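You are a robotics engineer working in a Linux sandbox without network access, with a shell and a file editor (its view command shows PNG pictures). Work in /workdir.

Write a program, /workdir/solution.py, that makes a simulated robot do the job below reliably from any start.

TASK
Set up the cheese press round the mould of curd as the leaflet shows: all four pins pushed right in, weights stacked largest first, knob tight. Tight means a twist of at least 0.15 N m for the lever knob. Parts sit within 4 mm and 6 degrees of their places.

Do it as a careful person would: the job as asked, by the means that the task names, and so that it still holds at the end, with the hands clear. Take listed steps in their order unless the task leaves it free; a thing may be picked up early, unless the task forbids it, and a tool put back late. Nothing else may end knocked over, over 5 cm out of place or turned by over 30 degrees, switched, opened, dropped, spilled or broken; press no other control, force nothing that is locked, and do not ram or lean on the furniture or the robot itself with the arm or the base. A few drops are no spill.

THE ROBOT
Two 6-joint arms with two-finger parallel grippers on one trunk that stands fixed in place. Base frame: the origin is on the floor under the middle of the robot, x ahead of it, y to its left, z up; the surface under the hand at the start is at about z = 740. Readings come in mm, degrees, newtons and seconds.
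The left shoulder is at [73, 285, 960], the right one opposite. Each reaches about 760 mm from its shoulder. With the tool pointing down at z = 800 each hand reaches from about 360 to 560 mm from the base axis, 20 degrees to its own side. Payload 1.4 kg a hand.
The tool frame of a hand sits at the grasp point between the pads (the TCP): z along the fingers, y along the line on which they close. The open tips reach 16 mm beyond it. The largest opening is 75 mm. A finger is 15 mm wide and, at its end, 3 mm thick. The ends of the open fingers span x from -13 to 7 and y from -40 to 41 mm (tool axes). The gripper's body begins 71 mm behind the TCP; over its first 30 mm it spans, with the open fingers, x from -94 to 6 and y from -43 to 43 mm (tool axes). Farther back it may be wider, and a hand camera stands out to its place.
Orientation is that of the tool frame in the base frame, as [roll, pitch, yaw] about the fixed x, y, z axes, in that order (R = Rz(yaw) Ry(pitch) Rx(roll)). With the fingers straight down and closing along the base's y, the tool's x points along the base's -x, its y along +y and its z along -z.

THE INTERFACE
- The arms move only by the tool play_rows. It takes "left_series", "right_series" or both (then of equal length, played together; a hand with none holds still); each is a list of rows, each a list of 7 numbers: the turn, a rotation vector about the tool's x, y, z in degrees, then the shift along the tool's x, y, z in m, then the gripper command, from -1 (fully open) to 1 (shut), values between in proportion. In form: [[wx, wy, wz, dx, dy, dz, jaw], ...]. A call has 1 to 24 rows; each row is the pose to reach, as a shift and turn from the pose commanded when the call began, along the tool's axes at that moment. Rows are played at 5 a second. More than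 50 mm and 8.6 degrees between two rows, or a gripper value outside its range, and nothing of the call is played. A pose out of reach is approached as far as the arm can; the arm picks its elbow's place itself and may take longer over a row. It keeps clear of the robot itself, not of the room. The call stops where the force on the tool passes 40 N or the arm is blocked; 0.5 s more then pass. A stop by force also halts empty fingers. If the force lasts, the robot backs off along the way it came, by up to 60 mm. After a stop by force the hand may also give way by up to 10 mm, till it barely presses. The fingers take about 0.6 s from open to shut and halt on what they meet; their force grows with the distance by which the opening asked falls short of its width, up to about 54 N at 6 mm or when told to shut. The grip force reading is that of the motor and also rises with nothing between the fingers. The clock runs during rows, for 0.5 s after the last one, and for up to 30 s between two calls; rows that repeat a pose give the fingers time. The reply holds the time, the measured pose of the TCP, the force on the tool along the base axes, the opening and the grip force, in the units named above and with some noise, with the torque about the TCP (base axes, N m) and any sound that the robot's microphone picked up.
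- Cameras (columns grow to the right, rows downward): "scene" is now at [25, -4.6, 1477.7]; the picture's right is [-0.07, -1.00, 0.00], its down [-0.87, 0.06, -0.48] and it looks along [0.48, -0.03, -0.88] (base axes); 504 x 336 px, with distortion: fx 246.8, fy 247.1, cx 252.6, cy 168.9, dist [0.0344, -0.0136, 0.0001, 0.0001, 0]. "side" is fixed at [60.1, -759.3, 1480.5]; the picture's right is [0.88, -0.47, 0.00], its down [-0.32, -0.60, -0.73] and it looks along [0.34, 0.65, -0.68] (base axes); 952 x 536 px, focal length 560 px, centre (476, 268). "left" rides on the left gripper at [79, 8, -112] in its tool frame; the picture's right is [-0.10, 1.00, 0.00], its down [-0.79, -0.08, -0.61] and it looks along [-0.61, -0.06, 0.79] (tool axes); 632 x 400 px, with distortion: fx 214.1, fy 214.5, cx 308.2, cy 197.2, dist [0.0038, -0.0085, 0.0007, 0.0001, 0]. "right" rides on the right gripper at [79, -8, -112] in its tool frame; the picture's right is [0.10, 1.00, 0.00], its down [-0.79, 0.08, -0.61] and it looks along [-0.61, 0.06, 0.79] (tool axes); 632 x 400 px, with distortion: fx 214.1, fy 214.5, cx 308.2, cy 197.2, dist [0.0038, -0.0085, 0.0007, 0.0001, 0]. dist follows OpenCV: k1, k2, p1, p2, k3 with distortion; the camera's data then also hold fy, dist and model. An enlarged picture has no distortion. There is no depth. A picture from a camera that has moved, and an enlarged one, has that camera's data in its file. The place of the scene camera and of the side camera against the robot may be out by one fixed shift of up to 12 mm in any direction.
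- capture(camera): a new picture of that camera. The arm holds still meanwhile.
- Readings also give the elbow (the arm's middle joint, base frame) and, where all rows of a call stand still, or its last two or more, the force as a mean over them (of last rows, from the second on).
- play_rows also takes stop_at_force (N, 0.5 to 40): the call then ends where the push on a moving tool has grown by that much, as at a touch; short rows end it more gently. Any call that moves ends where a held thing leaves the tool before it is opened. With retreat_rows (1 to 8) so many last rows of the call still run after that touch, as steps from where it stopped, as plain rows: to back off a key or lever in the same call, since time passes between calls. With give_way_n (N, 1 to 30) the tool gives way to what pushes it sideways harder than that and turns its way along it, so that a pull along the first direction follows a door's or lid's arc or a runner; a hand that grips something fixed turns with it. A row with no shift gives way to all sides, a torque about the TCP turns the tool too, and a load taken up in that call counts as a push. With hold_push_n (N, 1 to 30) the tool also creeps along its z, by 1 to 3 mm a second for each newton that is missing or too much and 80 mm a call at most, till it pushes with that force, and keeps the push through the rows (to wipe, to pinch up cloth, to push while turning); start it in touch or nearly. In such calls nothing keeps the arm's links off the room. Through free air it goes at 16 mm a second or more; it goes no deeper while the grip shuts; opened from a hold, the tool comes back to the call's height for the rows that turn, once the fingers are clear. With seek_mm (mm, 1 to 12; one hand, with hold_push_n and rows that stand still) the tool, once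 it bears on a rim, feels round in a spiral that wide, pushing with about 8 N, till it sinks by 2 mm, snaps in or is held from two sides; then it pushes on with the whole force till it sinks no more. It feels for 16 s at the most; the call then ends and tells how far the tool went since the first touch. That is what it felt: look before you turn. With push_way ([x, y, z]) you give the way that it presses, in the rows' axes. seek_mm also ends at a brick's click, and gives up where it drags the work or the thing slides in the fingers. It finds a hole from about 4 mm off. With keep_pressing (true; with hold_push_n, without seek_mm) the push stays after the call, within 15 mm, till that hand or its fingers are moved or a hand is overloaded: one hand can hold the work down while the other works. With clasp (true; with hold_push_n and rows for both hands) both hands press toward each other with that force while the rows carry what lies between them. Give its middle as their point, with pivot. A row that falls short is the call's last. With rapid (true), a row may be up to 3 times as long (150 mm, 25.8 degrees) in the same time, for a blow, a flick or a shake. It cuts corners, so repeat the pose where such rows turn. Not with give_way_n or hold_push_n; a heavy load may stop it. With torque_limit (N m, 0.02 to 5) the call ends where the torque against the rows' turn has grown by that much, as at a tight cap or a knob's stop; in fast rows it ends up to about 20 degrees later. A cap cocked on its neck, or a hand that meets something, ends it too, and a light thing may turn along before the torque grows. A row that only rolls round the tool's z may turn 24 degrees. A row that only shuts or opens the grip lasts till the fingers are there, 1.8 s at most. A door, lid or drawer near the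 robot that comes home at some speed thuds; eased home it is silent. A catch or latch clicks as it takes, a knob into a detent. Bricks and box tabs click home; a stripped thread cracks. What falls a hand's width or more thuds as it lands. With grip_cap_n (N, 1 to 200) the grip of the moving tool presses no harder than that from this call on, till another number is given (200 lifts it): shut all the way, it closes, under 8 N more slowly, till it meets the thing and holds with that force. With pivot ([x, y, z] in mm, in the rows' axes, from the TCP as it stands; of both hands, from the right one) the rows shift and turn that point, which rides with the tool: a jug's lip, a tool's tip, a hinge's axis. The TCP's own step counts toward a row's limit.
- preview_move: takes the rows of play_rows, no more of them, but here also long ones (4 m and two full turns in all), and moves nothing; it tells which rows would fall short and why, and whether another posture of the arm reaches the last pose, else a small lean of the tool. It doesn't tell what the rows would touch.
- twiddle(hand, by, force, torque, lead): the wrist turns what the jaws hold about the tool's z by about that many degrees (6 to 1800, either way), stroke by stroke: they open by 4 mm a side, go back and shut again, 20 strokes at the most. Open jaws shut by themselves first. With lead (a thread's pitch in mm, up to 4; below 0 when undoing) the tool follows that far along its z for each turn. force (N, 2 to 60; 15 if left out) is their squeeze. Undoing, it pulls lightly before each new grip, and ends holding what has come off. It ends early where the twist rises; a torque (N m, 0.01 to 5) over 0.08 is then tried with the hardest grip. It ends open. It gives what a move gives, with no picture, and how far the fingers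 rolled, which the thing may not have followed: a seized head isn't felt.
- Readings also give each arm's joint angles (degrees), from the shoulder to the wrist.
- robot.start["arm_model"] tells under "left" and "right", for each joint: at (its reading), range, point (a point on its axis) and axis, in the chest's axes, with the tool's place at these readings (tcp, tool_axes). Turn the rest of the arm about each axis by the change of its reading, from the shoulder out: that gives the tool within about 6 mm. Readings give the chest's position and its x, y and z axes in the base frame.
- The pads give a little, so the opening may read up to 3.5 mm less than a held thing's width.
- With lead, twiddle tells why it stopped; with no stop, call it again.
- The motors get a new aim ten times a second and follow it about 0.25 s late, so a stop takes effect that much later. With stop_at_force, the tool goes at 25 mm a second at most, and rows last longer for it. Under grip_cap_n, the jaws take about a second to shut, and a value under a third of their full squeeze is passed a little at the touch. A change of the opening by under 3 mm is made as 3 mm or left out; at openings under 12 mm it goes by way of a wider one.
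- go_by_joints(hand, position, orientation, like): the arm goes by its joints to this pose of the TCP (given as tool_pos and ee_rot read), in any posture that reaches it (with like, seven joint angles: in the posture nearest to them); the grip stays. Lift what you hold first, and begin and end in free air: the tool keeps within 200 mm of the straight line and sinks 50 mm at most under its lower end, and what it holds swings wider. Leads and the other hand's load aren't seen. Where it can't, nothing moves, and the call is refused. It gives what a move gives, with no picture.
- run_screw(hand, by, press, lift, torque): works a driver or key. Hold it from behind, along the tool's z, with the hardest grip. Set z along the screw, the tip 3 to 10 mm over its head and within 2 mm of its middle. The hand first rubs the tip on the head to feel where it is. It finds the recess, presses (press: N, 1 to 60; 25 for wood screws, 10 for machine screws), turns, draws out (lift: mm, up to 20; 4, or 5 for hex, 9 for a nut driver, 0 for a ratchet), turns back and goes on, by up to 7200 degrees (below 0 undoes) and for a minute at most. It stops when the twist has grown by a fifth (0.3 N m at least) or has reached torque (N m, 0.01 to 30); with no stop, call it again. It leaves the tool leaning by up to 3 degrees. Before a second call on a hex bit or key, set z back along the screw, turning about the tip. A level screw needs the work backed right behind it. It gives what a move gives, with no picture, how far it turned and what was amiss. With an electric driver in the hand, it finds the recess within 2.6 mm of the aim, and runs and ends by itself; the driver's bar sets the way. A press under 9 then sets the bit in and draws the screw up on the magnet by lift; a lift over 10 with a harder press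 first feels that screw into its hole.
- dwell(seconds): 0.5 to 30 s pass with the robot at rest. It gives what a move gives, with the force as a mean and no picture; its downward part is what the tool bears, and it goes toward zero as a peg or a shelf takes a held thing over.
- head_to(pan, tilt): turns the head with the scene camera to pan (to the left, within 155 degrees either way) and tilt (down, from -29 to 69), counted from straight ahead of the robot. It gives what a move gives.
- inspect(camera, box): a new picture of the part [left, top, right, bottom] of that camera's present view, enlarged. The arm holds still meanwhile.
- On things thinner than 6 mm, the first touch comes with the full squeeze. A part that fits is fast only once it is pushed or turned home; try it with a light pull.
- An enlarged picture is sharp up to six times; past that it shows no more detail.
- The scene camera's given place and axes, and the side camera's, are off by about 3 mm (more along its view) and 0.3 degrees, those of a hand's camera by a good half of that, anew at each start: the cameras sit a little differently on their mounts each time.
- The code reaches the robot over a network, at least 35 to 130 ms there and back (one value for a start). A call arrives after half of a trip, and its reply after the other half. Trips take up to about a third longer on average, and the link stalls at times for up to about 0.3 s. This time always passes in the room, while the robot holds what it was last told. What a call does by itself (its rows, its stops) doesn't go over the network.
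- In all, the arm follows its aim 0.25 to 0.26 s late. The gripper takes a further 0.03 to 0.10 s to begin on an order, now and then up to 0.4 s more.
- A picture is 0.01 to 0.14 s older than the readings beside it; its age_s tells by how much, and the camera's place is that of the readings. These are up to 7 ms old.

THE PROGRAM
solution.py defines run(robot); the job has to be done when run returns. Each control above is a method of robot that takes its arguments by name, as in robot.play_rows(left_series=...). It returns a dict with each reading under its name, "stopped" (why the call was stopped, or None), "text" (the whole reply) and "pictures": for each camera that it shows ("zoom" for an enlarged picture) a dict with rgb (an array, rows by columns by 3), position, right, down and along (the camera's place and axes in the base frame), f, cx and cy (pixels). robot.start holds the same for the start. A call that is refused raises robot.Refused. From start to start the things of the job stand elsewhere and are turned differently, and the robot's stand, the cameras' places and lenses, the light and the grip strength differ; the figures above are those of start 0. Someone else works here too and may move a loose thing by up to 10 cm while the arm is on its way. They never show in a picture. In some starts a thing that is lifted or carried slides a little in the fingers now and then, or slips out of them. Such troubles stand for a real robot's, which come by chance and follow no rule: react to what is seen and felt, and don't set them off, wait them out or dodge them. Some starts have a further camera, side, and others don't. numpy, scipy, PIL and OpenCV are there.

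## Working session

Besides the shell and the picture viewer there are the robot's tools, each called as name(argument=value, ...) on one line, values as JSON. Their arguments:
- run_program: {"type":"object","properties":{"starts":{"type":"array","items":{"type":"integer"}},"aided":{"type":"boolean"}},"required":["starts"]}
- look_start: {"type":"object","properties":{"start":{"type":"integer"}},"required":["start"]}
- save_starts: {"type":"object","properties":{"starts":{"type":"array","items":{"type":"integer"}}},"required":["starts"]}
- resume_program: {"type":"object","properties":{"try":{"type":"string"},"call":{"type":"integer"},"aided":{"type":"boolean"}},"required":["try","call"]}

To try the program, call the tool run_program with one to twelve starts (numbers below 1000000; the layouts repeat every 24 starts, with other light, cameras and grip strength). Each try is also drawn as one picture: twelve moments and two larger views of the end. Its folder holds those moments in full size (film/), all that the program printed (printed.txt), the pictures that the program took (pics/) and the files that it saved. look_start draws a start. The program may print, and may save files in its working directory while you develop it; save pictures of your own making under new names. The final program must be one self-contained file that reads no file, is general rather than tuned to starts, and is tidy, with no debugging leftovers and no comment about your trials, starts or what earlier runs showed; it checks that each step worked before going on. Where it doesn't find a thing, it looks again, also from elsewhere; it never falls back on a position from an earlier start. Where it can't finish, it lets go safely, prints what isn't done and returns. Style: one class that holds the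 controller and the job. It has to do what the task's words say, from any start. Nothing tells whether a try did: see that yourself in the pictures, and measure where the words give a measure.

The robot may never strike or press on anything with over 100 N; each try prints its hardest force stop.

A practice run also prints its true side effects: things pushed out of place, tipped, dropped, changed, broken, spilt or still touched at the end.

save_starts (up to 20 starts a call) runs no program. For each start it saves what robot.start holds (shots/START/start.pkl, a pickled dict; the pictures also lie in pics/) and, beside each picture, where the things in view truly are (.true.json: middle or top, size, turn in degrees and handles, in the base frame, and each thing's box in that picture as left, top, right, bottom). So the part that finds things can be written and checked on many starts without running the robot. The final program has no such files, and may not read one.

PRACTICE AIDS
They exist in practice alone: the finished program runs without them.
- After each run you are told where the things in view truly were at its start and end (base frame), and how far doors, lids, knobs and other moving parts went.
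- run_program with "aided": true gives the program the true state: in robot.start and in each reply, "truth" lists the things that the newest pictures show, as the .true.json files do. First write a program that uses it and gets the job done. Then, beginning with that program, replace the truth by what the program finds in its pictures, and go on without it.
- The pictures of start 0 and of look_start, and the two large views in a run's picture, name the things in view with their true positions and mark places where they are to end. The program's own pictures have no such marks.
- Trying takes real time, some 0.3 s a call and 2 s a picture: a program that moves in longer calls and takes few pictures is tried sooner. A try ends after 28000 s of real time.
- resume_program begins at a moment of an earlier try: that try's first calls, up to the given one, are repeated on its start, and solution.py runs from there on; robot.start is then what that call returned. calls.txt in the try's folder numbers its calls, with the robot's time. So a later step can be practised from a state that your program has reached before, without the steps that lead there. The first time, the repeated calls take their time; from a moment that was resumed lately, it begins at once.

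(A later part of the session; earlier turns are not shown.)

```bash
cd /workdir && head -c 29000 src/h_job.py
```

```text
    def head_view(self, points=None):
        """A picture from the head, enlarged round the points if any are given."""
        if points is None:
            view = self.head = make_view(self.robot.capture(camera="scene")["pictures"]["scene"])
        else:
            box = zoom_box(self.head, points, 1 / 6)
            view = make_view(self.robot.inspect(camera="scene", box=box)["pictures"]["zoom"])
        return copy_at(view, self.head_fault @ view.pose)

    def table_views(self):
        """Pictures of the whole table from the head, with the arms out of the way."""
        for arm in self.arms:
            self.park(arm)
        self.note(self.robot.head_to(pan=0, tilt=60))
        return [self.head_view()] + [self.head_view(list(itertools.product((200, 800), (y - 250, y + 250), [TABLE])))
                                     for y in (-480, 480, 0)]

    def align_head(self, views, shifts, free_things=()):
        """Corrects the head camera's place by the known things in its pictures."""
        before = views[0].pose
        fit(views[1:], [thing for thing in self.things if thing.kind not in UNMODELLED],
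            [freedom(views, before[:3, 3], (0.3, 0.3, 0), shifts)]
            + [freedom([thing], thing.pose[:3, 3], (0, 0, 3), (20, 20, 0)) for thing in free_things], widths=(4, 4, 2.5, 2.5))
        self.head_fault = views[0].pose @ inverse(before) @ self.head_fault

    def add_part(self, name, kind, place):
        self.parts[name] = Record(name=name, kind=kind, form=SHAPES[kind], pose=place, lost=place is None,
                                  mounted=False, askew=False, mishaps=0, refuted=[])

    def survey(self):
        """Finds the table and all that stands on it."""
        self.parts, self.fixtures[1:] = {}, [Record(kind="unseen", form=SHAPES["unseen"], pose=pose())]
        views = self.table_views()
        self.fixtures.pop()
        self.table = table_top(views)
        for kind in ("frame", "leaflet", "lever", "bar", "full rack", "pan", "mould", "follower", *WEIGHTS, "plunger", "knob"):
            finds = search(views, kind, self.things, self.table)
            place = finds[0].pose if finds and finds[0].score > (0.2 if kind == "leaflet" else SURE) else None
            if kind in MASS:
                self.add_part(kind, kind, place)
            elif place is not None:
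                self.fixtures.append(Record(kind=kind, form=SHAPES[kind], pose=place))
        self.align_head(views, (0, 0, 8), self.things)
        if not any(part.lost for part in self.parts.values()):
            self.fixtures += strangers(views, self.things, self.table)
        rack = next((thing for thing in self.fixtures if thing.kind == "full rack"), None)
        for index, place in enumerate(RACK_PLACES):
            self.add_part(f"pin{index}", "pin", rack and rack.pose @ place)
        if rack:
            rack.kind, rack.form = "rack", SHAPES["rack"]

    def sightings(self):
        """Pictures of the table from the head and then from a raised hand at several places.

        Each set comes with the hands that hide things in it, and with the means to enlarge a part of it.
        """
        views = self.table_views()
        self.align_head(views, 3)
        yield views, [], self.head_view
        for arm in self.arms:
            for x, y, heading in ((300, 150, 0), (330, 450, -10), (450, 480, -35), (280, -20, 0)):
                with contextlib.suppress(Trouble):
                    self.make_room(arm)
                    self.travel(arm, aim((x, arm.side * y, 1000), arm.side * heading, 20))
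                    yield *self.look(arm), functools.partial(self.hand_view, arm)

    def search_seat(self, part):
        """Looks from the head whether a part is in its seat or on the way into it."""
        target, press, known = seat_of(part.name, self.parts), self.press_parts(), self.others(part)
        view = self.head_view(target.goals[0][:3, 3] + 130 * np.vstack([np.eye(3), -np.eye(3)]))
        fit([view], press, [freedom([view], press[0].pose[:3, 3], 0.3, 4)], rough=1, widths=(6, 3))
        image = evidence(view, part.form, known, self.table)
        return [judge(view, image, copy_at(part, shifted(target.goals[0], -short * target.way)), known, 1.0, 1.5)
                for short in np.arange(0, target.depth, 6)]

    def find(self, part):
        """Searches for a part from one place after another, and looks closely at whatever may be it."""
        finds, part.lost = [], True

        def merit(found):
            off = 0 if part.pose is None else apart(found.pose, part.pose)[0]
            return found.score - max(off - 150, 0) / 2000 - 0.15 * sum(lies_alike(found, place) for place in part.refuted)

        for views, hands, enlarge in self.sightings():
            known, spots = self.others(part) + hands, []
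            if not hands and self.parts["frame"].mounted and part.kind != "frame":
                finds += self.search_seat(part)
            for hint in sorted(search(views, part.kind, known, self.table, True), key=merit, reverse=True):
                spot = carry(hint.pose, part.form.centre)
                if max(map(merit, finds), default=0) > CERTAIN or hint.score < 0.15 or len(spots) == 5:
                    break
                if all(np.linalg.norm(spot - other) > 45 for other in spots):
                    spots.append(spot)
                    closer = enlarge(spot + (part.form.radius + 15) * np.vstack([np.eye(3), -np.eye(3)]))
                    finds += search([closer], part.kind, known, self.table, True)
            if max(map(merit, finds), default=0) > SURE:
                break
        if max(map(merit, finds), default=0) < 0.7 * SURE:
            raise Trouble(f"the {part.kind} is nowhere to be seen")
        part.pose, part.lost = max(finds, key=merit).pose, False
        part.askew = apart(part.pose, resting(part.kind, part.pose[:3, 3], bearing(part.pose[:, 0]))) > (1, 1)

    # ---- handling a part

    def make_room(self, arm):
        for other in self.arms:
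            if other is not arm:
                self.park(other)

    def load(self, arm, part=None, share=1.0):
        """Tells the controller what weight the hand bears."""
        mass = share * MASS[part.kind] if part else 0.0
        arm.drag.cov[12], arm.drag.cov[:, 12] = 0, 0
        arm.drag.mean[12], arm.drag.cov[12, 12] = mass, (0.3 * mass) ** 2
        if part:
            arm.centre = carry(arm.in_hand, MASS_CENTRE.get(part.kind, part.form.centre))

    def grip(self, part, plan):
        """Goes to a part, looks where it truly lies, and shuts the jaws on it."""
        arm, expected = plan.arm, part.pose
        self.make_room(arm)
        self.travel(arm, shifted(part.pose @ plan.grasp, -HOVER * plan.way), plan.opening)
        for height in (0.45 * HOVER, 0):
            self.look(arm, part, seated=plan.seated)
            if part.support < 0.3 and not plan.seated:
                self.look(arm, part, [surroundings(part, part.form.centre)])
            if part.support < 0.3:
                part.pose, part.lost = expected, True
                part.refuted.append(expected)
                raise Trouble(f"the {part.kind} is not where it was")
            self.approach(arm, shifted(part.pose @ plan.grasp, -height * plan.way), plan.way, 5 if height else 1.5)
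        self.set_jaws(arm, 0, grip_cap_n=200)
        if not -4.5 < arm.opening - plan.width < 3:
            self.set_jaws(arm, plan.opening)
            self.back_off(arm, -HOVER * plan.way)
            raise Trouble(f"the {part.kind} did not come between the pads")
        arm.held, arm.in_hand, arm.width, part.askew = part, inverse(plan.grasp), plan.width, False
        self.load(arm, part)

    def check_hold(self, arm, focus=None, spots=()):
        """Looks how the held part sits in the fingers."""
        self.look(arm, focus, spots)
        if arm.held.support < 0.25:
            raise Trouble(f"the {arm.held.kind} is not seen in the hand")

    def take(self, part, plan):
        self.grip(part, plan)
        self.back_off(plan.arm, HOVER * Z)
        self.check_hold(plan.arm)

    def let_go(self, arm, away, opening=None):
        """Hands the weight over to what the part rests on, opens the jaws and backs away."""
        self.load(arm)
        self.rest(arm, 2)
        arm.held = None
        self.set_jaws(arm, opening or arm.width + 12)
        self.back_off(arm, away)

    def lay(self, arm, goal):
        """Sets the held part down on the table."""
        part = arm.held
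        self.travel(arm, shifted(goal, 30 * Z) @ inverse(arm.in_hand))
        self.check_hold(arm)
        self.approach(arm, shifted(goal, 4 * Z) @ inverse(arm.in_hand), -Z, 3)
        self.plunge(arm, -8 * Z)
        self.let_go(arm, HOVER * (Z if goal[2, 2] > 0.99 else -self.tool(arm)[:3, 2]))
        part.pose = goal

    def set_upright(self, part):
        """Stands a toppled part up again, in as many goes as that takes."""
        for room in (*ROOMS, *ROOMS):
            spots = free_spots(part, self.others(part), self.on_table, room) if toppled(part) else ()
            plan = len(spots) and best_righting(self.arms, part, self.others(part), spots)
            if plan:
                self.take(part, plan)
                self.lay(plan.arm, plan.goal)
                self.find(part)
        if toppled(part):
            raise Trouble(f"the {part.kind} can't be stood up")

    def on_table(self, points):
        return within(self.table, points, 25) & (points[..., 0] > 200)

    # ---- the frame

    def haul(self, frame, plan):
        """Lifts the frame just clear of the table and takes it through the plan."""
        arm, before = plan.arm, frame.pose
        self.grip(frame, plan)
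        change = frame.pose @ inverse(before)
        tools = [shifted(between(change @ place, place, min(k / 4, 1)), 12 * Z) @ plan.grasp
                 for k, place in enumerate(plan.places)]
        tools = [self.tool(arm), tools[0], *tools]
        for first in range(0, len(tools) - 1, 5):
            self.drive(arm, np.vstack([line(arm, a, b, 15) for a, b in zip(tools[first:], tools[first + 1:first + 6])]))
        self.slide(arm, shifted(tools[-1], -16 * Z), free=False)
        self.leave_frame(arm)

    def leave_frame(self, arm):
        frame = arm.held
        self.let_go(arm, -HOVER * self.tool(arm)[:3, 2], 70)
        frame.pose = resting("frame", frame.pose[:3, 3], bearing(frame.pose[:, 0]))
        self.look(arm, frame, width=2.5)
        if frame.support < 0.3:
            self.find(frame)

    def move_aside(self, part, stand):
        """Lays a part out of the frame's way, where it can later be taken to its seat; tells whether that could be done."""
        self.set_upright(part)
        frame = self.parts["frame"]
        there = copy_at(frame, stand.pose)
        target = seat_of(part.name, {**self.parts, "frame": there}) if part.kind in ("bar", "lever") else None
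        taken = [*self.others(part), there, *[copy_at(frame, place) for place in stand.way[::3]]]
        for room in ROOMS:
            spots = free_spots(part, taken, self.on_table, room)
            plan = best_relay(self.arms, part, target, self.others(part), spots, self.others(part, frame) + [there])
            if plan:
                self.take(part, plan)
                self.lay(plan.arm, plan.goal)
                return True
        return False

    def place_frame(self, frame):
        """Stands the frame with its front to the robot where the hands reach all of it, clearing the way first."""
        movable = set(MASS) - {"pin"}
        for _ in range(16):
            stand = best_stand(self.arms, frame, self.others(frame), movable)
            if not stand:
                break
            length, angle = apart(frame.pose, stand.pose)
            if length < 14 and angle < 5:
                frame.mounted = True
                return
            if not stand.blocking:
                plan = best_haul(self.arms, frame, stand.pose, self.others(frame))
                if not plan:
                    break
                self.haul(frame, plan)
            elif not any(self.move_aside(part, stand) for part in stand.blocking):
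                movable.remove(max(stand.blocking, key=lambda part: part.form.radius).kind)
        raise Trouble("the frame can't be brought within reach")

    # ---- fitting a part

    def aim_at(self, part, goal):
        """A part's seat as it now is, with the one of its poses that is nearest to the goal."""
        target = seat_of(part.name, self.parts)
        target.goal = min(target.goals, key=lambda place: apart(place, goal)[1])
        target.across = np.linalg.svd(target.way[None])[2][1:]
        target.leads = np.array(LEADS.get(part.kind, [(0, 0, 0)]), float)
        level = part.kind == "pin"
        target.run = unit(target.way - 0.45 * level * Z)  # a pin comes down to its hole, over the bar's edge
        target.slack = 7.0 if level else 3.0
        return target

    @staticmethod
    def short_of(part, target):
        """How far a part still has to go into its seat."""
        return ((carry(target.goal, target.leads) - carry(part.pose, target.leads)) @ target.way).max()

    @staticmethod
    def tool_for(arm, target, short, aside=(0, 0)):
        return shifted(target.goal, aside @ target.across - short * target.way) @ inverse(arm.in_hand)

    def rub(self, arm, target, short, middle, size, force, phase=0.0, drag=0.4):
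        """Presses the held part lightly on the rim and rubs it round in a spiral, so that it drops in where it fits."""
        out = np.sqrt(np.linspace(0, 1, 22))
        angle = 5 * np.pi * out + phase
        offsets = middle + size * out[:, None] * np.c_[np.cos(angle), np.sin(angle)]
        tools = np.array([self.tool_for(arm, target, short, aside) for aside in offsets])
        forces = force * (target.way + drag * unit(np.gradient(offsets, axis=0)) @ target.across)
        self.drive(arm, angles_for(arm, tools), (forces, carry(arm.in_hand, target.leads).mean(0)), free=False)

    def feed(self, arm, target, aside):
        """Takes the held part on into its seat, wriggling it where it sticks; gives how far it is short then."""
        short, wriggles = self.short_of(arm.held, target), 0
        grip = dict(grip_cap_n=SOFT_GRIP) if arm.held.kind == "pin" else {}
        while True:
            wanted = short - 20 if short > 22 else -1 - target.slack
            self.slide(arm, self.tool_for(arm, target, wanted, aside), 5, free=False, **grip)
            short, last = self.short_of(arm.held, target), short
            if wanted < 0 and short < target.slack or last - short < 2.5 and wriggles == 3:
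                return short
            if last - short < 2.5:
                wriggles += 1
                self.rub(arm, target, short - 3, aside, 1.5 + 0.7 * wriggles, 1.5 + 0.5 * wriggles, 2.0 * wriggles)
                short = self.short_of(arm.held, target)

    def line_up(self, arm, goal):
        """Holds the part just before its seat and looks closely at both."""
        part, target = arm.held, self.aim_at(arm.held, goal)
        self.run_up(arm, self.tool_for(arm, target, target.depth + 2 * target.slack), target.run)
        self.check_hold(arm, spots=[surroundings(part, lead) for lead in target.leads])
        return self.aim_at(part, goal)

    def draw_out(self, arm, target, room):
        """Takes the held part back out of its seat, and grips it hard again."""
        self.slide(arm, self.tool_for(arm, target, target.depth + room), 6, free=False)
        self.rest(arm, 2, grip_cap_n=200)

    def insert(self, arm, goal):
        """Takes the held part to its seat and into it, feeling round about where it meets the rim."""
        part, frame = arm.held, self.parts["frame"]
        target = self.aim_at(part, goal)
        self.travel(arm, self.tool_for(arm, target, target.depth + 25))
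        self.check_hold(arm, None if part.kind in HIDING else frame)
        if frame.support < 0.3 and frame.seen > 60:
            self.look(arm, frame, width=4.0)
        for count, aside in enumerate(PECKS):
            target = self.line_up(arm, goal)
            inside = max(target.depth - 4, 1.5)
            self.approach(arm, self.tool_for(arm, target, target.depth + GATE, aside), target.run, 0.7,
                          carry(arm.in_hand, target.leads), 2)
            self.plunge(arm, target.way * (self.short_of(part, target) - max(target.depth - 7, -2)))
            for phase in (0, np.pi):
                if self.short_of(part, target) > inside:
                    self.rub(arm, target, target.depth - 1, aside, 2.5 + 0.2 * count, 2.0, phase + count)
            if self.short_of(part, target) < inside and self.feed(arm, target, aside) < target.slack:
                return target
            self.draw_out(arm, target, target.slack + 2)
        raise Trouble(f"the {part.kind} does not go in")

    def carry_plan(self, part):
        """How to take a part to its seat; it is first laid elsewhere if it can't well get there as it lies."""
        target = seat_of(part.name, self.parts)
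        self.set_upright(part)
        plan = best_carry(self.arms, part, target, self.others(part))
        for room in () if in_seat(part, target) else ROOMS:
            if not plan or plan.cost > 7 + part.mishaps:
                spots = free_spots(part, self.others(part), self.on_table, room)
                relay = best_relay(self.arms, part, target, self.others(part), spots)
                if relay and (not plan or relay.cost + 2 < plan.cost):
                    self.take(part, relay)
                    self.lay(relay.arm, relay.goal)
                    plan = best_carry(self.arms, part, target, self.others(part))
        if not plan:
            raise Trouble(f"no hand can take the {part.kind} to its place")
        return plan

    def leave_seated(self, arm, target):
        """Lets go of a part in its seat and looks how it sits there."""
        part = arm.held
        if part.kind == "pin":
            self.let_go(arm, -30 * target.way)
            self.back_off(arm, 60 * Z - 15 * target.way)
        else:
            self.let_go(arm, -(target.depth + 25) * target.way)
        part.pose = target.goal
        self.look(arm, part, [surroundings(part, part.form.centre)] if part.form.radius < 45 else (), seated=True)
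        if part.support < 0.25:
            self.find(part)

    def sits_right(self, part):
        target = self.aim_at(part, part.pose)
        return (self.short_of(part, target) < 3 and apart(part.pose, target.goal)[0] < 4.5
                and angle_between(part.pose[:3, 2], target.goal[:3, 2]) < 5)

    def mount(self, part):
        """Takes a part to its seat; one that is in it but not right in is pushed on or seated anew."""
        if not self.sits_right(part):
            plan = self.carry_plan(part)
            arm, target = plan.arm, self.aim_at(part, plan.goal)
            if plan.seated:
                self.grip(part, plan)
            else:
                self.take(part, plan)
            if not (plan.seated and part.kind == "pin" and part.mishaps % 2 and self.feed(arm, target, (0, 0)) < target.slack):
                if plan.seated:
                    self.draw_out(arm, target, 25)
                target = self.insert(arm, plan.goal)
            if part.kind == "knob":
                self.start_thread(arm)
            self.leave_seated(arm, target)
        if not self.sits_right(part):
            raise Trouble(f"the {part.kind} is not right in its place")
        part.pose, part.mounted = self.aim_at(part, part.pose).goal, True

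    # ---- the knob

    def start_thread(self, arm):
        """Turns the knob a little as it is held, pressing it lightly on the thread."""
        tool, centre = self.tool(arm), arm.held.pose[:3, 3]
        path = angles_for(arm, np.array([about(centre, -Z * angle) @ tool for angle in range(0, 31, 5)]))
        self.drive(arm, path[:np.argmin(np.r_[leeway(arm, path) > 5, False]) or 1], (-2 * Z, PAD), free=False)

    def look_at_knob(self, arm):
        """Finds the knob's height on the spindle anew; gives how far it still stands above the weights."""
        knob = self.parts["knob"]
        self.look(arm, knob, [surroundings(knob, knob.form.centre)], seated=True)
        lever = self.parts["lever"].pose
        local = inverse(lever) @ knob.pose
        height = np.clip(local[2, 3], THREAD_END, THREAD_START)
        knob.pose = lever @ upright((SPINDLE, 0, height), bearing(local[:, 0]))
        return local[2, 3] - THREAD_END

    def tighten(self, knob):
        """Screws the knob down stroke by stroke, till it is seen on the weights and twice resists a fresh grip."""
        stroke = best_stroke(self.arms, knob, self.others(knob))
        if not stroke:
            raise Trouble("no hand can turn the knob")
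        arm, resisted = stroke.arm, 0
        self.make_room(arm)
        self.travel(arm, pose(knob.pose[:3, 3] + 30 * Z) @ stroke.tools[0], KNOB_OPENING)
        for count in range(60):
            if resisted or count % 4 == 0:
                gap = self.look_at_knob(arm)
                if resisted >= 2 and gap < 4:
                    self.back_off(arm, 35 * Z)
                    return
                self.slide(arm, pose(knob.pose[:3, 3]) @ stroke.tools[0])
            path = angles_for(arm, pose(knob.pose[:3, 3]) @ stroke.tools)
            self.set_jaws(arm, 0, grip_cap_n=20)
            if arm.opening < 26:
                raise Trouble("the knob did not come between the pads")
            stopped = self.drive(arm, path, free=False, torque_limit=TIGHT)["stopped"]
            resisted = resisted + 1 if "torque" in str(stopped) else 0
            self.set_jaws(arm, KNOB_OPENING)
            self.drive(arm, path[np.linalg.norm(path - self.angles(arm), axis=1).argmin()::-1])
        raise Trouble("the knob does not get tight")

    # ---- the whole job

    def put_aside(self, arm):
        """Lays what a hand holds on a free spot of the table."""
        part = arm.held
        target = self.aim_at(part, part.pose)
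        if in_seat(part, target):
            self.draw_out(arm, target, 25)
        else:
            self.withdraw(arm)
        self.look(arm)
        for room in ROOMS:
            goal = best_spot(arm, self.others(part), free_spots(part, self.others(part), self.on_table, room))
            if goal is not None:
                return self.lay(arm, goal)
        raise Trouble(f"there is no room to lay the {part.kind} down")

    def free_hands(self):
        for arm in self.arms:
            if arm.held and arm.held.kind == "frame":
                self.leave_frame(arm)
            elif arm.held:
                self.put_aside(arm)
            elif not self.parked(arm):
                self.set_jaws(arm, arm.opening + 14 * (arm.jaw == 1))
                self.withdraw(arm)

    def persist(self, step, *parts):
        """Does a step, freeing the hands and taking it up anew when it goes wrong; tells whether it got done."""
        for count in range(ATTEMPTS):
            try:
                if count:
                    self.free_hands()
                for part in self.parts.values() if parts else ():
                    if part.lost:
                        self.find(part)
                step(*parts)
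                return True
            except (Trouble, self.robot.Refused, np.linalg.LinAlgError) as trouble:
                print(f"Mishap: {trouble}.")
                for part in parts:
                    part.mishaps += 1
        return False

    def stand_clear(self):
        if any(arm.held or arm.jaw == 1 for arm in self.arms):
            self.free_hands()
        for arm in self.arms:
            self.park(arm)

    def work(self):
        """Does the leaflet's steps in their order, and says what is left undone."""
        todo = {"standing the frame": (self.place_frame, "frame"),
                **{f"fitting the {name}": (self.mount, name) for name in ORDER},
                "tightening the knob": (self.tighten, "knob")}
        if self.persist(self.survey):
            for words, (step, name) in list(todo.items()):
                if not self.persist(step, self.parts[name]):
                    break
                del todo[words]
        undone = list(todo) + ([] if self.persist(self.stand_clear) else ["taking the hands clear"])
        print(f"Not done: {', '.join(undone)}." if undone else "The cheese press is set up.")


def run(robot):
    CheesePress(robot).work()
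```

```bash
cd /workdir && tail -c +29001 src/h_job.py; cat dev.py; cat d8.py; cat dl.sh ov.sh lg.sh
```

```text
import pickle,time,os,traceback,glob,sys
from PIL import Image
np.set_printoptions(precision=1,suppress=True,linewidth=200)
NAMES={'press frame':'frame','whey pan':'pan','cheese mould':'mould','follower disc':'follower','guide bar':'bar','plunger rod':'plunger','press lever':'lever','steel pin':'pin','black weight':'black','red weight':'red','green weight':'green','yellow weight':'yellow','lever knob':'knob'}
T0=time.time(); LOG=open('log.txt','w',buffering=1)
import builtins
def log(*a): builtins.print('[%d %.0f]'%(Spy.n,time.time()-T0),*a,file=LOG)
class Spy:
    n=0; truth=None; t=0; last=None
    def __init__(s,r): s.r=r; s.start=r.start; s.Refused=r.Refused; Spy.t=r.start.get('time_s')
    def __getattr__(s,k):
        def f(**kw):
            r=getattr(s.r,k)(**kw); Spy.n+=1; Spy.t=r.get('time_s',Spy.t)
            if 'left_force' in r: Spy.last={k:v for k,v in r.items() if k!='pictures'}
            if r.get('pictures') and 'truth' in r: Spy.truth=r['truth']
            if r.get('stopped') or 'out of reach' in r.get('text',''): log('STOPPED',r.get('stopped'),[l for l in r['text'].split('\n') if not l.startswith(('left_','right_','chest','head','time'))])
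            for l in r.get('text','').split('\n'):
                if 'sound' in l.lower() or 'heard' in l.lower(): log('SOUND',l[:200])
            return r
        return f
def overlay(view,things,screens,k=1.5):
    im=cv2.resize(np.clip(view.rgb,0,255).astype(np.uint8),None,fx=k,fy=k,interpolation=cv2.INTER_CUBIC)
    e=visible_edges(view,things,screens,gap=3)
    for p,c in zip(e.pixel,e.contrast):
        q=np.round((p+.5)*k-.5).astype(int); im[q[1]:q[1]+1,q[0]:q[0]+1]=(0,255,0) if c.any() else (255,0,255)
    return cv2.resize(im,(948,600))
def wrap_method(name,after=None,before=None):
    global log
    old=getattr(CheesePress,name)
    def f(self,*a,**k):
        b=before and before(self,*a,**k)
        r=old(self,*a,**k)
        try: after and after(self,r,b,*a,**k)
        except Exception as e: log('DEVERR',name,repr(e))
        return r
    f.__name__=name; setattr(CheesePress,name,f)
def slim(t): return Record(kind=t.kind,name=getattr(t,'name',t.kind),pose=t.pose.copy(),mounted=getattr(t,'mounted',False))
def rel(t):
    f=[u for u in Spy.truth if u['name']=='press frame']
    return carry(inverse(upright((*f[0]['centre'][:2],740),f[0]['yaw'])),t['centre']) if f else t['centre']
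def pre_look(self,arm,*a,**k):
    for t in self.things: t.seen=0; t.support=0
    return self.tool(arm),arm.held and arm.in_hand.copy(),[slim(t) for t in self.things if t.kind not in UNMODELLED]
def post_look(self,r,b,arm,focus=None,spots=(),seated=False,width=1.0):
    views,(hand,)=r; shown=[t for t in self.things if t.kind not in UNMODELLED]
    Image.fromarray(np.hstack([overlay(v,shown,[hand]) for v in views[-3:]] if len(views)<4 else [overlay(v,shown,[hand]) for v in (views[0],views[1],views[3])])).save('L%04d.jpg'%Spy.n,quality=88)
    pickle.dump(dict(views=[Record(**{**vars(v),'rgb':v.rgb.astype(np.uint8),'slopes':{}}) for v in views],hand=hand.pose,opening=arm.opening,before=b,things=[slim(t) for t in shown],held=arm.held and arm.held.name,truth=Spy.truth,link=arm.link),open('L%04d.pkl'%Spy.n,'wb'))
    m='look %s hand %s %s'%(arm.name[0],hand.pose[:3,3]-b[0][:3,3],turn_of(hand.pose@inverse(b[0])))
    if arm.held: d=arm.in_hand@inverse(b[1]); m+=' held %s %s'%(carry(d,PAD)-PAD,turn_of(d))
    if focus: o=[t for t in b[2] if t.name==focus.name][0]; m+=' focus %s %s'%(focus.pose[:3,3]-o.pose[:3,3],turn_of(focus.pose@inverse(o.pose)))
    if seated and Spy.truth: m+=' TRUE %s est %s'%([(rel(t),t['tilt']) for t in Spy.truth if NAMES[t['name']]==focus.kind and t['centre'][2]>765][-1:],carry(inverse(self.parts['frame'].pose),carry(focus.pose,focus.form.centre)))
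    log(m,' '.join('%s:%d/%.2f'%(getattr(t,'name',t.kind)[:4],t.seen,t.support) for t in shown if t.kind=='frame' or t is focus or t is arm.held))
wrap_method('look',post_look,pre_look)
wrap_method('grip',lambda s,r,b,part,plan:log('gripped',part.name,plan.arm.name,'opening',plan.arm.opening,'width',plan.width,'cost %.1f'%plan.cost,'tilt %.0f'%angle_between(s.tool(plan.arm)[:3,2],-Z),'q',plan.arm.motor.round()))
QUIET=[1]
wrap_method('run_up',lambda s,r,b,arm,tool,way:QUIET[0] or log('  run_up',carry(tool,PAD)-carry(s.tool(arm),PAD),turn_of(tool@inverse(s.tool(arm))),'m %.2f'%arm.drag.mean[12]))
def st(s,arm,target): return 'short %.1f lat %s F %s'%(s.short_of(arm.held,target),((carry(arm.held.pose,target.leads)-carry(target.goal,target.leads))@target.across.T).ravel(),np.array(Spy.last[arm.name+'_force']))+' rot %s'%turn_of(arm.held.pose@inverse(target.goal))
wrap_method('feed',lambda s,r,b,arm,target,aside:log(' fed',st(s,arm,target)))
def tg(s,arm): return s.aim_at(arm.held,arm.held.pose)
def near(s,arm): return arm.held and arm.held.kind!='frame' and apart(tg(s,arm).goal,arm.held.pose)[0]<100
wrap_method('plunge',lambda s,r,b,arm,*a:near(s,arm) and log('   plunged depth',tg(s,arm).depth,st(s,arm,tg(s,arm))),lambda s,arm,*a:near(s,arm) and log('   gate',st(s,arm,tg(s,arm))))
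wrap_method('travel',lambda s,r,b,arm,tool,*a:log('travel',arm.name,tool[:3,3].round(),'miss',tool[:3,3]-s.tool(arm)[:3,3],'m %.2f'%arm.drag.mean[12]))
wrap_method('leave_seated',lambda s,r,b,*a:log('SEATED',b.name,s.sits_right(b),'short %.1f'%s.short_of(b,s.aim_at(b,b.pose))),lambda s,arm,*a:arm.held)
wrap_method('find',lambda s,r,b,part,*a:log('FOUND',part.name,part.pose[:3,3],part.pose[:3,2],'TRUE',[(t['centre'],t['tilt']) for t in Spy.truth or [] if NAMES[t['name']]==part.kind]),lambda s,part,*a:log('FIND',part.name,part.pose is not None and part.pose[:3,3]))
wrap_method('look_at_knob',lambda s,r,b,*a:log('knob gap %.1f'%r))
wrap_method('haul',lambda s,r,b,frame,plan:log('HAULED',frame.pose[:2,3],bearing(frame.pose[:,0]),'wanted',plan.places[-1][:2,3],bearing(plan.places[-1][:,0])))
wrap_method('rub',lambda s,r,b,arm,target,*a:log('   rubbed',st(s,arm,target)),lambda s,arm,target,*a:log('   stuck %.1f'%s.short_of(arm.held,target)))
def save(job,tag):
    d={k:v for k,v in vars(job).items() if k!='robot'}
    for v in [job.head]+[a.lens for a in job.arms]:
        if v: v.slopes={}
    pickle.dump((Spy.n,d),open('S%04d_%s.pkl'%(Spy.n,tag),'wb')); log('==== state',tag,'t',Spy.t)
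def begin(robot,state=None):
    robot=Spy(robot)
    if not state: return CheesePress(robot)
    job=CheesePress.__new__(CheesePress); Spy.n,d=pickle.load(open(state,'rb')); vars(job).update(d); job.robot=robot
    for t in [*job.parts.values(),*job.fixtures]: t.form=SHAPES.get(t.kind,t.form); vars(t).setdefault('mishaps',0); [vars(t).setdefault(k,False) for k in('lost','askew')]; vars(t).setdefault('refuted',[])
    job.table=getattr(job.table,'lines',job.table)
    return job
def world(job): log('WORLD',' '.join('%s(%.0f,%.0f,%.0f)'%(t.kind,*carry(t.pose,t.form.centre)[:2],bearing(t.pose[:,0])) for t in job.things))
def print(*a):
    tb=sys.exc_info()[2]; log('PRINT',*a,tb and '@'+'/'.join(f.name for f in traceback.extract_tb(tb) if f.name!='f') or '')
log('wall',time.strftime('%H:%M:%S'),'cpus',os.cpu_count(),os.getcwd())
class Halt(Exception): pass
def go(robot,state=None,stop=None):
    job=begin(robot,state); P=CheesePress.persist
    def persist(self,step,*parts):
        tag=parts[0].name if parts else step.__name__
        if step==self.tighten: tag='tighten'
        elif (state and step==self.survey) or (parts and parts[0].mounted): return True
        if tag in('frame','pan'): world(self)
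        if parts: save(self,tag)
        if tag==stop: raise Halt
        return P(self,step,*parts)
    CheesePress.persist=persist
    try: job.work()
    except Halt: pass
    except Exception: log(traceback.format_exc())
    import resource; log('RSS',resource.getrusage(0).ru_maxrss//1024,'cpu %.0f'%time.process_time(),'t',Spy.t)
    return job
_views=CheesePress.table_views
def table_views(self):
    v=_views(self)
    if self.table is not None: pickle.dump(dict(views=[Record(**{**vars(x),'rgb':x.rgb.astype(np.uint8),'slopes':{}}) for x in v],things=[slim(t) for t in self.things if t.kind!='stranger'],table=self.table,truth=Spy.truth),open('T%04d.pkl'%Spy.n,'wb'))
    return v
CheesePress.table_views=table_views
JL=open('joints.pkl','wb')
_play=CheesePress.play
def play(self,arm,commands,**k):
    m0=arm.motor.copy(); r=_play(self,arm,commands,**k)
    pickle.dump(dict(n=Spy.n,arm=arm.name,m0=m0,cmds=np.array(commands),m1=angles_for(arm,self.read_pose(r,arm)),drag=arm.drag.mean.copy(),F=r[arm.name+'_force'],M=r[arm.name+'_moment'],t=r['time_s'],q=r[arm.name+'_joint angles'],op=r[arm.name+'_opening']),JL); JL.flush()
    return r
CheesePress.play=play
_note=CheesePress.note
def note(self,reply,mover=None,path=()):
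    if mover: pickle.dump(dict(want=path[-1].copy()),JL)
    return _note(self,reply,mover,path)
CheesePress.note=note
_search=search
def search(views,kind,known,table,dropped=False):
    r=_search(views,kind,known,table,dropped)
    if dropped:
        pickle.dump(dict(views=[Record(**{k:v for k,v in {**vars(x),'rgb':x.rgb.astype(np.uint8),'slopes':{}}.items() if k!='shares'}) for x in views],kind=kind,known=[Record(kind=t.kind,pose=t.pose,form=t.form if t.kind in('hand','stranger') else None) for t in known],floors=[Record(lines=table)],truth=Spy.truth),open('W%04d.pkl'%Spy.n,'wb'))
        log('  searched',kind,len(views),[(int(100*x.score),*carry(x.pose,x.form.centre).astype(int).tolist(),int(angle_between(x.pose[:3,2],Z))) for x in r[:3]])
    return r
wrap_method('search_seat',lambda s,r,b,part:log('  seat',[int(100*x.score) for x in r]))
def run(robot):
    job=begin(robot); job.survey(); world(job)
    rng=np.random.default_rng(int(abs(job.parts['frame'].pose[1,3])*1000))
    names=['pin0','pin3','knob','plunger','follower','mould','pan','bar','lever','black','red','green','yellow','knob','lever']
    for name in list(dict.fromkeys(rng.permutation(names)))[:6]:
        part=job.parts[name]; todo=[1]
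        def step(part):
            job.set_upright(part)
            spots=free_spots(part,job.others(part),job.on_table,32)
            spots=spots[(np.abs(spots[:,1,3]-job.parts['frame'].pose[1,3])<480)&(spots[:,0,3]>300)]
            spots=spots[rng.permutation(len(spots))[:8]]
            plan=best_carry(job.arms,part,seat([g for s in spots for g in alike(part.kind,s)[::3]]),job.others(part))
            if not plan: raise Trouble('no plan')
            job.take(part,plan); arm=plan.arm
            if todo:
                todo.pop(); base=rng.random()<0.35 and part.form.radius<60
                for k in range(200):
                    h=rng.uniform(40,220); goal=shifted(plan.goal,h*Z)
                    if base and k<150: goal[:2,3]=carry(job.parts['frame'].pose,(rng.uniform(100,140),rng.uniform(-45,45),0))[:2]; goal[2,3]+=30
                    tool=goal@inverse(arm.in_hand); t=rng.uniform(-45,45)
                    tool=about(tool[:3,3],t*(tool[:3,0] if part.kind in('bar','lever') else tool[:3,1])*(part.kind!='mould'))@tool
                    q=angles_for(arm,tool)
                    if leeway(arm,q)>10 and room_for(arm,q[None],job.spheres(arm),job.others(part))[0]>25: break
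                job.travel(arm,tool); log('DROP',name,'h %.0f tilt %.0f base %d'%(h,t,base),carry(part.pose,part.form.centre))
                if part.kind in('pan','mould'): job.rest(arm,8,grip_cap_n=1)
                held=arm.held; arm.held=None; arm.jaw=1-min(arm.width+10,75)/37.5
                job.slide(arm,shifted(tool,(*rng.normal(size=2)*10,15)),free=False,grip_cap_n=200); arm.jaw=1; arm.held=held; job.rest(arm,5)
            job.lay(arm,plan.goal); job.look(arm,part); log('LAID',name,'%.2f'%part.support,[(t['centre'],t['tilt']) for t in Spy.truth if NAMES[t['name']]==part.kind][:4])
        try:
            ok=job.persist(step,part); log('RESULT',name,ok)
            if not ok:
                job.persist(job.stand_clear)
                if part.lost: part.lost=False; part.pose=None
        except Exception: log(traceback.format_exc()); break
    job.persist(job.stand_clear); job.table_views()
ATTEMPTS=4
#!/bin/bash
for d in runs/$1_*; do echo "## $d"; grep -E "DROP|FOUND|PRINT|LAID|RESULT .* False|Error|STOPPED" $d/log.txt | grep -v "slipped out\|looked for anew" | sed -e 's/array//g' -e 's/  */ /g' -e 's/\[ /[/g' -e 's/ \]/]/g' -e 's/; the commanded pose.*//' -e 's/@persist.persist\?//' -e 's/\.0\([],]\)/\1/g' -e 's/^\[\([0-9]*\) [0-9]*\]/\1/' -e 's/PRINT Mishap://' | cut -c1-${W:-150}; done
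#!/bin/bash
for d in runs/$1_*; do echo "## $d"; grep -E "PRINT|STOPPED|SOUND|HAULED|SEATED .* False|Trouble|Error|RSS|DEVERR|FOUND" $d/log.txt | sed -e 's/array//g' -e 's/  */ /g' -e 's/\[ /[/g' -e 's/ \]/]/g' -e 's/; the commanded pose.*//' -e 's/@persist.persist\?//' | grep -v "torque grew" | cut -c1-${W:-170}; done
#!/bin/bash
# lg.sh RUN [grep -v patterns]
for d in runs/$1_*; do echo "## $d"; grep -v -E "travel|wall${2:+|$2}" $d/log.txt | sed -e 's/array//g' -e 's/  */ /g' -e 's/\[ /[/g' -e 's/ \]/]/g' | cut -c1-${W:-200}; done
```

```bash
cd /workdir && cat fake.py; cat lib.py; cat all.sh; cat t39.py; cat t41.py; cat wb.py
```

```text
"""offline kinematic stand-in: python fake.py layout|state.pkl ..."""
import sys,time,traceback
from lib import *
for _f in ('g_control','h_job'): pass
exec(open('src/g_control.py').read()+open('src/h_job.py').read())
st=pickle.load(open('shots/0/start.pkl','rb'))
class Fake(CheesePress):
    def __init__(s,arg):
        s.out=[]; s.rows=0
        if arg.endswith('.pkl'):
            vars(s).update(pickle.load(open(arg,'rb'))[1])
            for t in [*s.parts.values(),*s.fixtures]: t.form=SHAPES.get(t.kind,t.form); t.mishaps=0; t.lost=t.askew=t.doubtful=False
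            if isinstance(s.table,np.ndarray): s.table=Record(lines=s.table,area=WORK_AREA,height=0,colour=0)
        else:
            s.parts,s.fixtures=true_world(int(arg)); fr=s.parts['frame'].pose[:3,3]
            s.fixtures.append(Record(kind='leaflet',form=SHAPES['leaflet'],pose=upright(fr+(225,0,0))))
            x0=s.parts['lever'].pose[0,3]-40; y=fr[1]+30
            s.table=floor_over(np.array([(x0,y-700),(898,y-700),(898,y+620),(x0,y+620)]),0,"table")
            s.arms=[make_arm(h,st['arm_model'][h],np.array(st['chest position'])) for h in('left','right')]
            for arm in s.arms:
                arm.motor=arm.link=angles_for(arm,aim((60,arm.side*560,980),arm.side*90,10))
                arm.opening,arm.jaw,arm.held,arm.centre=75.,-1.,None,np.zeros(3)
        for arm in s.arms: arm.faults.mean[:]=0
    def drive(s,arm,path,*a,**k):
        if not np.isfinite(path).all(): raise Trouble('cant reach')
        lw=leeway(arm,path).min()
        if lw<2: s.out.append('[LIMIT %.0f %s]'%(lw,sys._getframe(2).f_code.co_name))
        arm.motor=arm.link=path[-1].copy(); s.rows+=len(path)+4
        if arm.jaw<1: arm.opening=(1-arm.jaw)*37.5
        if arm.held: arm.held.pose=s.tool(arm)@arm.in_hand
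    def plunge(s,arm,shift): s.drive(arm,line(arm,s.tool(arm),shifted(s.tool(arm),shift),1.6))
    def look(s,arm,*a,**k):
        for t in s.things: t.support=1; t.seen=100
        return [],[]
    def grip(s,part,plan):
        s.out.append('%s:%s%d/%.1f'%(part.name[:4],plan.arm.name[0].upper(),round(tilt_of(part.pose@plan.grasp)),plan.cost)); s.w=plan.width
        return super().grip(part,plan)
    def set_jaws(s,arm,o,*a,**k):
        super().set_jaws(arm,o,*a,**k)
        if o==0: arm.opening=s.w
    def lay(s,arm,goal,*a):
        s.out.append('>(%d,%d,%d)'%(*goal[:2,3],bearing(goal[:,0]))); return super().lay(arm,goal,*a)
    def find(s,part,*a):
        lean=angle_between(part.pose[:3,2],Z); s.out.append('lean%d'%lean)
        part.pose=upright((*part.pose[:2,3],740),bearing(part.pose[:,0]))@lying(part.kind,0 if lean<60 else 80)
    def haul(s,frame,plan):
        r=super().haul(frame,plan); s.out.append('>(%d,%d,%d)'%(*frame.pose[:2,3],bearing(frame.pose[:,0]))); return r
def main(arg):
    t0=time.time(); j=Fake(arg)
    try:
        if not j.parts['frame'].mounted: j.place_frame(j.parts['frame'])
        for n in ORDER:
            if not j.parts[n].mounted: j.mount(j.parts[n])
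        s=best_stroke(j.arms,j.parts['knob'],j.others(j.parts['knob'])); j.out.append('stroke %s%d/%d'%(s.arm.name[0],len(s.tools),tilt_of(s.tools[0])) if s else 'NOSTROKE')
    except Trouble as t:
        j.out.append('FAIL %s @%s'%(t,'/'.join(f.name for f in traceback.extract_tb(t.__traceback__)[1:])))
        tb=t.__traceback__
        while tb.tb_next: tb=tb.tb_next
        j.loc=tb.tb_frame.f_locals
    print(arg.split('/')[-2] if '/' in arg else arg,' '.join(j.out),'| %.0fs cpu, %.0fs sim'%(time.time()-t0,j.rows/5),flush=True)
    return j
if __name__=='__main__':
    for a in sys.argv[1:]: main(a)
import glob,pickle,sys,os,json
for _f in ('a_geom','b_parts','c_vision','d_arm','e_plan','f_search'): exec(open('/workdir/src/%s.py'%_f).read())
from PIL import Image
from mont import mont
np.set_printoptions(precision=2,suppress=True,linewidth=200)
def draw(view,things,screens=(),k=2,crop=None,gap=2.5):
    im=cv2.resize(np.clip(view.rgb,0,255).astype(np.uint8),None,fx=k,fy=k,interpolation=cv2.INTER_CUBIC)
    e=visible_edges(view,things,screens,gap=gap)
    for p,c in zip(e.pixel,e.contrast):
        q=np.round((p+.5)*k-.5).astype(int); im[q[1]:q[1]+1+(k>2),q[0]:q[0]+1+(k>2)]=(0,255,0) if c.any() else (255,0,255)
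    if crop is not None: im=im[int(crop[1]*k):int(crop[3]*k),int(crop[0]*k):int(crop[2]*k)]
    return Image.fromarray(im)
NAMES={'press frame':'frame','whey pan':'pan','cheese mould':'mould','follower disc':'follower','guide bar':'bar','plunger rod':'plunger','press lever':'lever','steel pin':'pin','black weight':'black','red weight':'red','green weight':'green','yellow weight':'yellow','lever knob':'knob'}
def truth(s):
    T={}
    for f in sorted(glob.glob(f'/workdir/shots/{s%24}/pics/*.true.json')):
        for t in json.load(open(f))['things']: T[(t['name'],tuple(t['centre']))]=t
    return list(T.values())
def true_things(T):
    out=[]
    for t in T:
        n=NAMES[t['name']];c=np.array(t['centre'])
        out.append(Record(name=n,kind=n,form=SHAPES[n],pose=upright(c,t['yaw']+90) if n=='pin' else upright([c[0],c[1],740],t['yaw'])))
    pins=[t for t in out if t.name=='pin']
    if len(pins)==4: out.append(Record(name='rack',kind='rack',form=SHAPES['rack'],pose=pose(np.mean([p.pose[:3,3] for p in pins],0)*[1,1,0]+Z*740,pins[0].pose[:3,:3])))
    return out
def read_pose(r,h): return pose(r[h+'_tool_pos'],Rotation.from_euler('xyz',r[h+'_ee_rot'],degrees=True).as_matrix())
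def wire(im,view,thing,k=1,col=(0,255,0)):
    im=np.array(im)
    for pc in thing.form.pieces:
        px=(project(view,carry(thing.pose,pc.corners))[0]+.5)*k-.5
        cv2.polylines(im,[(cv2.convexHull(px.astype(np.float32))*16).astype(np.int32)],True,col,1,cv2.LINE_AA,4)
    return Image.fromarray(im)
def ray(v,px):
    f=(np.array(px,float)-v.middle)/v.focal
    g=f.copy()
    for _ in range(5):
        s=g@g; g=f/(1+v.bend[0]*s+v.bend[1]*s*s)
    return unit(v.pose[:3,:3]@np.r_[g,1])
def onplane(v,px,z=740):
    r=ray(v,px); e=v.pose[:3,3]; return e+r*(z-e[2])/r[2]
def sideview(s,cam='side'):
    d=pickle.load(open(f'/workdir/shots/{s}/start.pkl','rb'))
    v=make_view(d['pictures'][cam]); th=true_things(truth(s))
    fit([v],th,[freedom([v],v.pose[:3,3],.4,8)],rough=True); return v
ORDER = ("pan", "mould", "follower", "bar", "pin0", "pin1", "plunger", "lever", "pin2", "pin3", *WEIGHTS, "knob")
def true_world(s):
    T=true_things(truth(s)); parts={}; fx=[Record(kind='robot',form=SHAPES['robot'],pose=pose())]; k=0
    for t in T:
        t.mounted=False; t.mishaps=0; t.lost=t.askew=t.doubtful=False
        if t.kind=='rack': fx.append(t)
        elif t.kind=='pin': t.name='pin%d'%k; parts[t.name]=t; k+=1
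        else: parts[t.name]=t
    return parts,fx
def tilt_of(T): return np.degrees(np.arctan2(-T[2,0],-T[2,2]))
#!/bin/bash
export OMP_NUM_THREADS=1; cd /workdir
a=${@:-$(seq 0 23)}
echo $a | tr ' ' '\n' | xargs -P2 -n1 python fake.py 2>&1 | sed -E 's/(pan|moul|foll|bar|pin.|plun|leve|blac|red|gree|yell|knob):[LR]-?[0-9]+\/[0-2]\.[0-9] ([^>])/\2/g;s/(pan|moul|foll|bar|pin.|plun|leve|blac|red|gree|yell|knob):[LR]-?[0-9]+\/[0-2]\.[0-9] ([^>])/\2/g' | sort -n
from lib import *
import time
D=pickle.load(open('svdata.pkl','rb')); a,b=int(sys.argv[1]),int(sys.argv[2])
from sv import survey_views
for d in D[a::b]:
    vs=survey_views(d['run']); t0=time.time(); known=[Record(kind='robot',form=SHAPES['robot'],pose=pose())]; table=table_top(vs); m=d['run'][9:]+':'
    T=dict(zip(d['kinds'],d['poses'])); T['full rack']=T['rack']
    for kind in ("frame", "leaflet", "lever", "bar", "full rack", "pan", "mould", "follower", *WEIGHTS, "plunger", "knob"):
        f=search(vs,kind,known,table)
        if not f: m+=' NONE-'+kind; continue
        known.append(Record(kind=kind,form=SHAPES[kind],pose=f[0].pose))
        other=[x.score for x in f if apart(x.pose,f[0].pose)[0]>25 or kind in('frame','lever') and apart(x.pose,f[0].pose)[1]>90]
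        m+=' %s%3.0f/%2.0f'%(kind[:2],100*f[0].score,100*max(other+[0]))
        if kind in T:
            e,g=apart(T[kind],f[0].pose)
            if e>22 or kind in('frame','lever') and g>4: m+='!!(%.0f,%.0f)'%(e,g)
        else: m+='(%.0f,%.0f,%.0f)'%(*f[0].pose[:2,3],bearing(f[0].pose[:,0]))
    print(m,'st',[tuple(s.form.centre[:2].astype(int).tolist()) for s in strangers(vs,known,table)],'%.0fs'%(time.time()-t0),flush=True)
from wb import *
import time
fs=sorted(glob.glob('runs/040_*/W*.pkl')); a,b=int(sys.argv[1]),int(sys.argv[2]); head=sys.argv[3]=='head'; last=None
for f in fs[a*len(fs)//b:(a+1)*len(fs)//b]:
    w=loadw(f)
    if (len(w.views)>3)!=head: continue
    for t in w.known: t.kind=getattr(t,'kind','hand')
    T=[t for t in w.truth if NAMES[t['name']]==w.kind]
    if w.kind=='pin': T=[t for t in T if not any(k.kind=='pin' and np.linalg.norm(k.pose[:3,3]-t['centre'])<20 for k in w.known)]
    key=(f[:17],w.kind,[t['centre'] for t in T])
    if key==last and head: continue
    last=key; t0=time.time()
    r=search(w.views[:4],w.kind,w.known,w.floors[0].lines,True)
    m='%s %s %-8s'%(f[14:16],f[-8:-4],w.kind)
    if r:
        c=carry(r[0].pose,r[0].form.centre); tilt=angle_between(r[0].pose[:3,2],Z); o=max([x.score for x in r if np.linalg.norm(carry(x.pose,x.form.centre)-c)>40]+[0])
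        o2=max([x.score for x in r if abs(angle_between(x.pose[:3,2],Z)-tilt)>40]+[0])
        m+=' %3.0f/%2.0f/%2.0f sup %2.0f %s t%3.0f'%(100*r[0].score,100*o,100*o2,100*r[0].support,c.round().astype(int),tilt)
    if T:
        t=min(T,key=lambda t:np.linalg.norm(t['centre']-c)) if r else T[0]; m+=' TRUE %s t%3d'%((t['centre']-c).round().astype(int) if r else t['centre'],t['tilt'])
        if not r or np.linalg.norm(t['centre']-c)>20: m+=' !!!'
    print(m,'%.0fs'%(time.time()-t0),flush=True)
from lib import *
def loadw(f):
    d=pickle.load(open(f,'rb'))
    for v in d['views']: v.rgb=v.rgb.astype(np.float32)
    for t in d['known']:
        if t.form is None: t.form=SHAPES[t.kind]
    return Record(**d)
def W(s,n): return loadw(sorted(glob.glob('runs/040_start%d/W*.pkl'%s),key=lambda f:abs(int(f[-8:-4])-n))[0])
```

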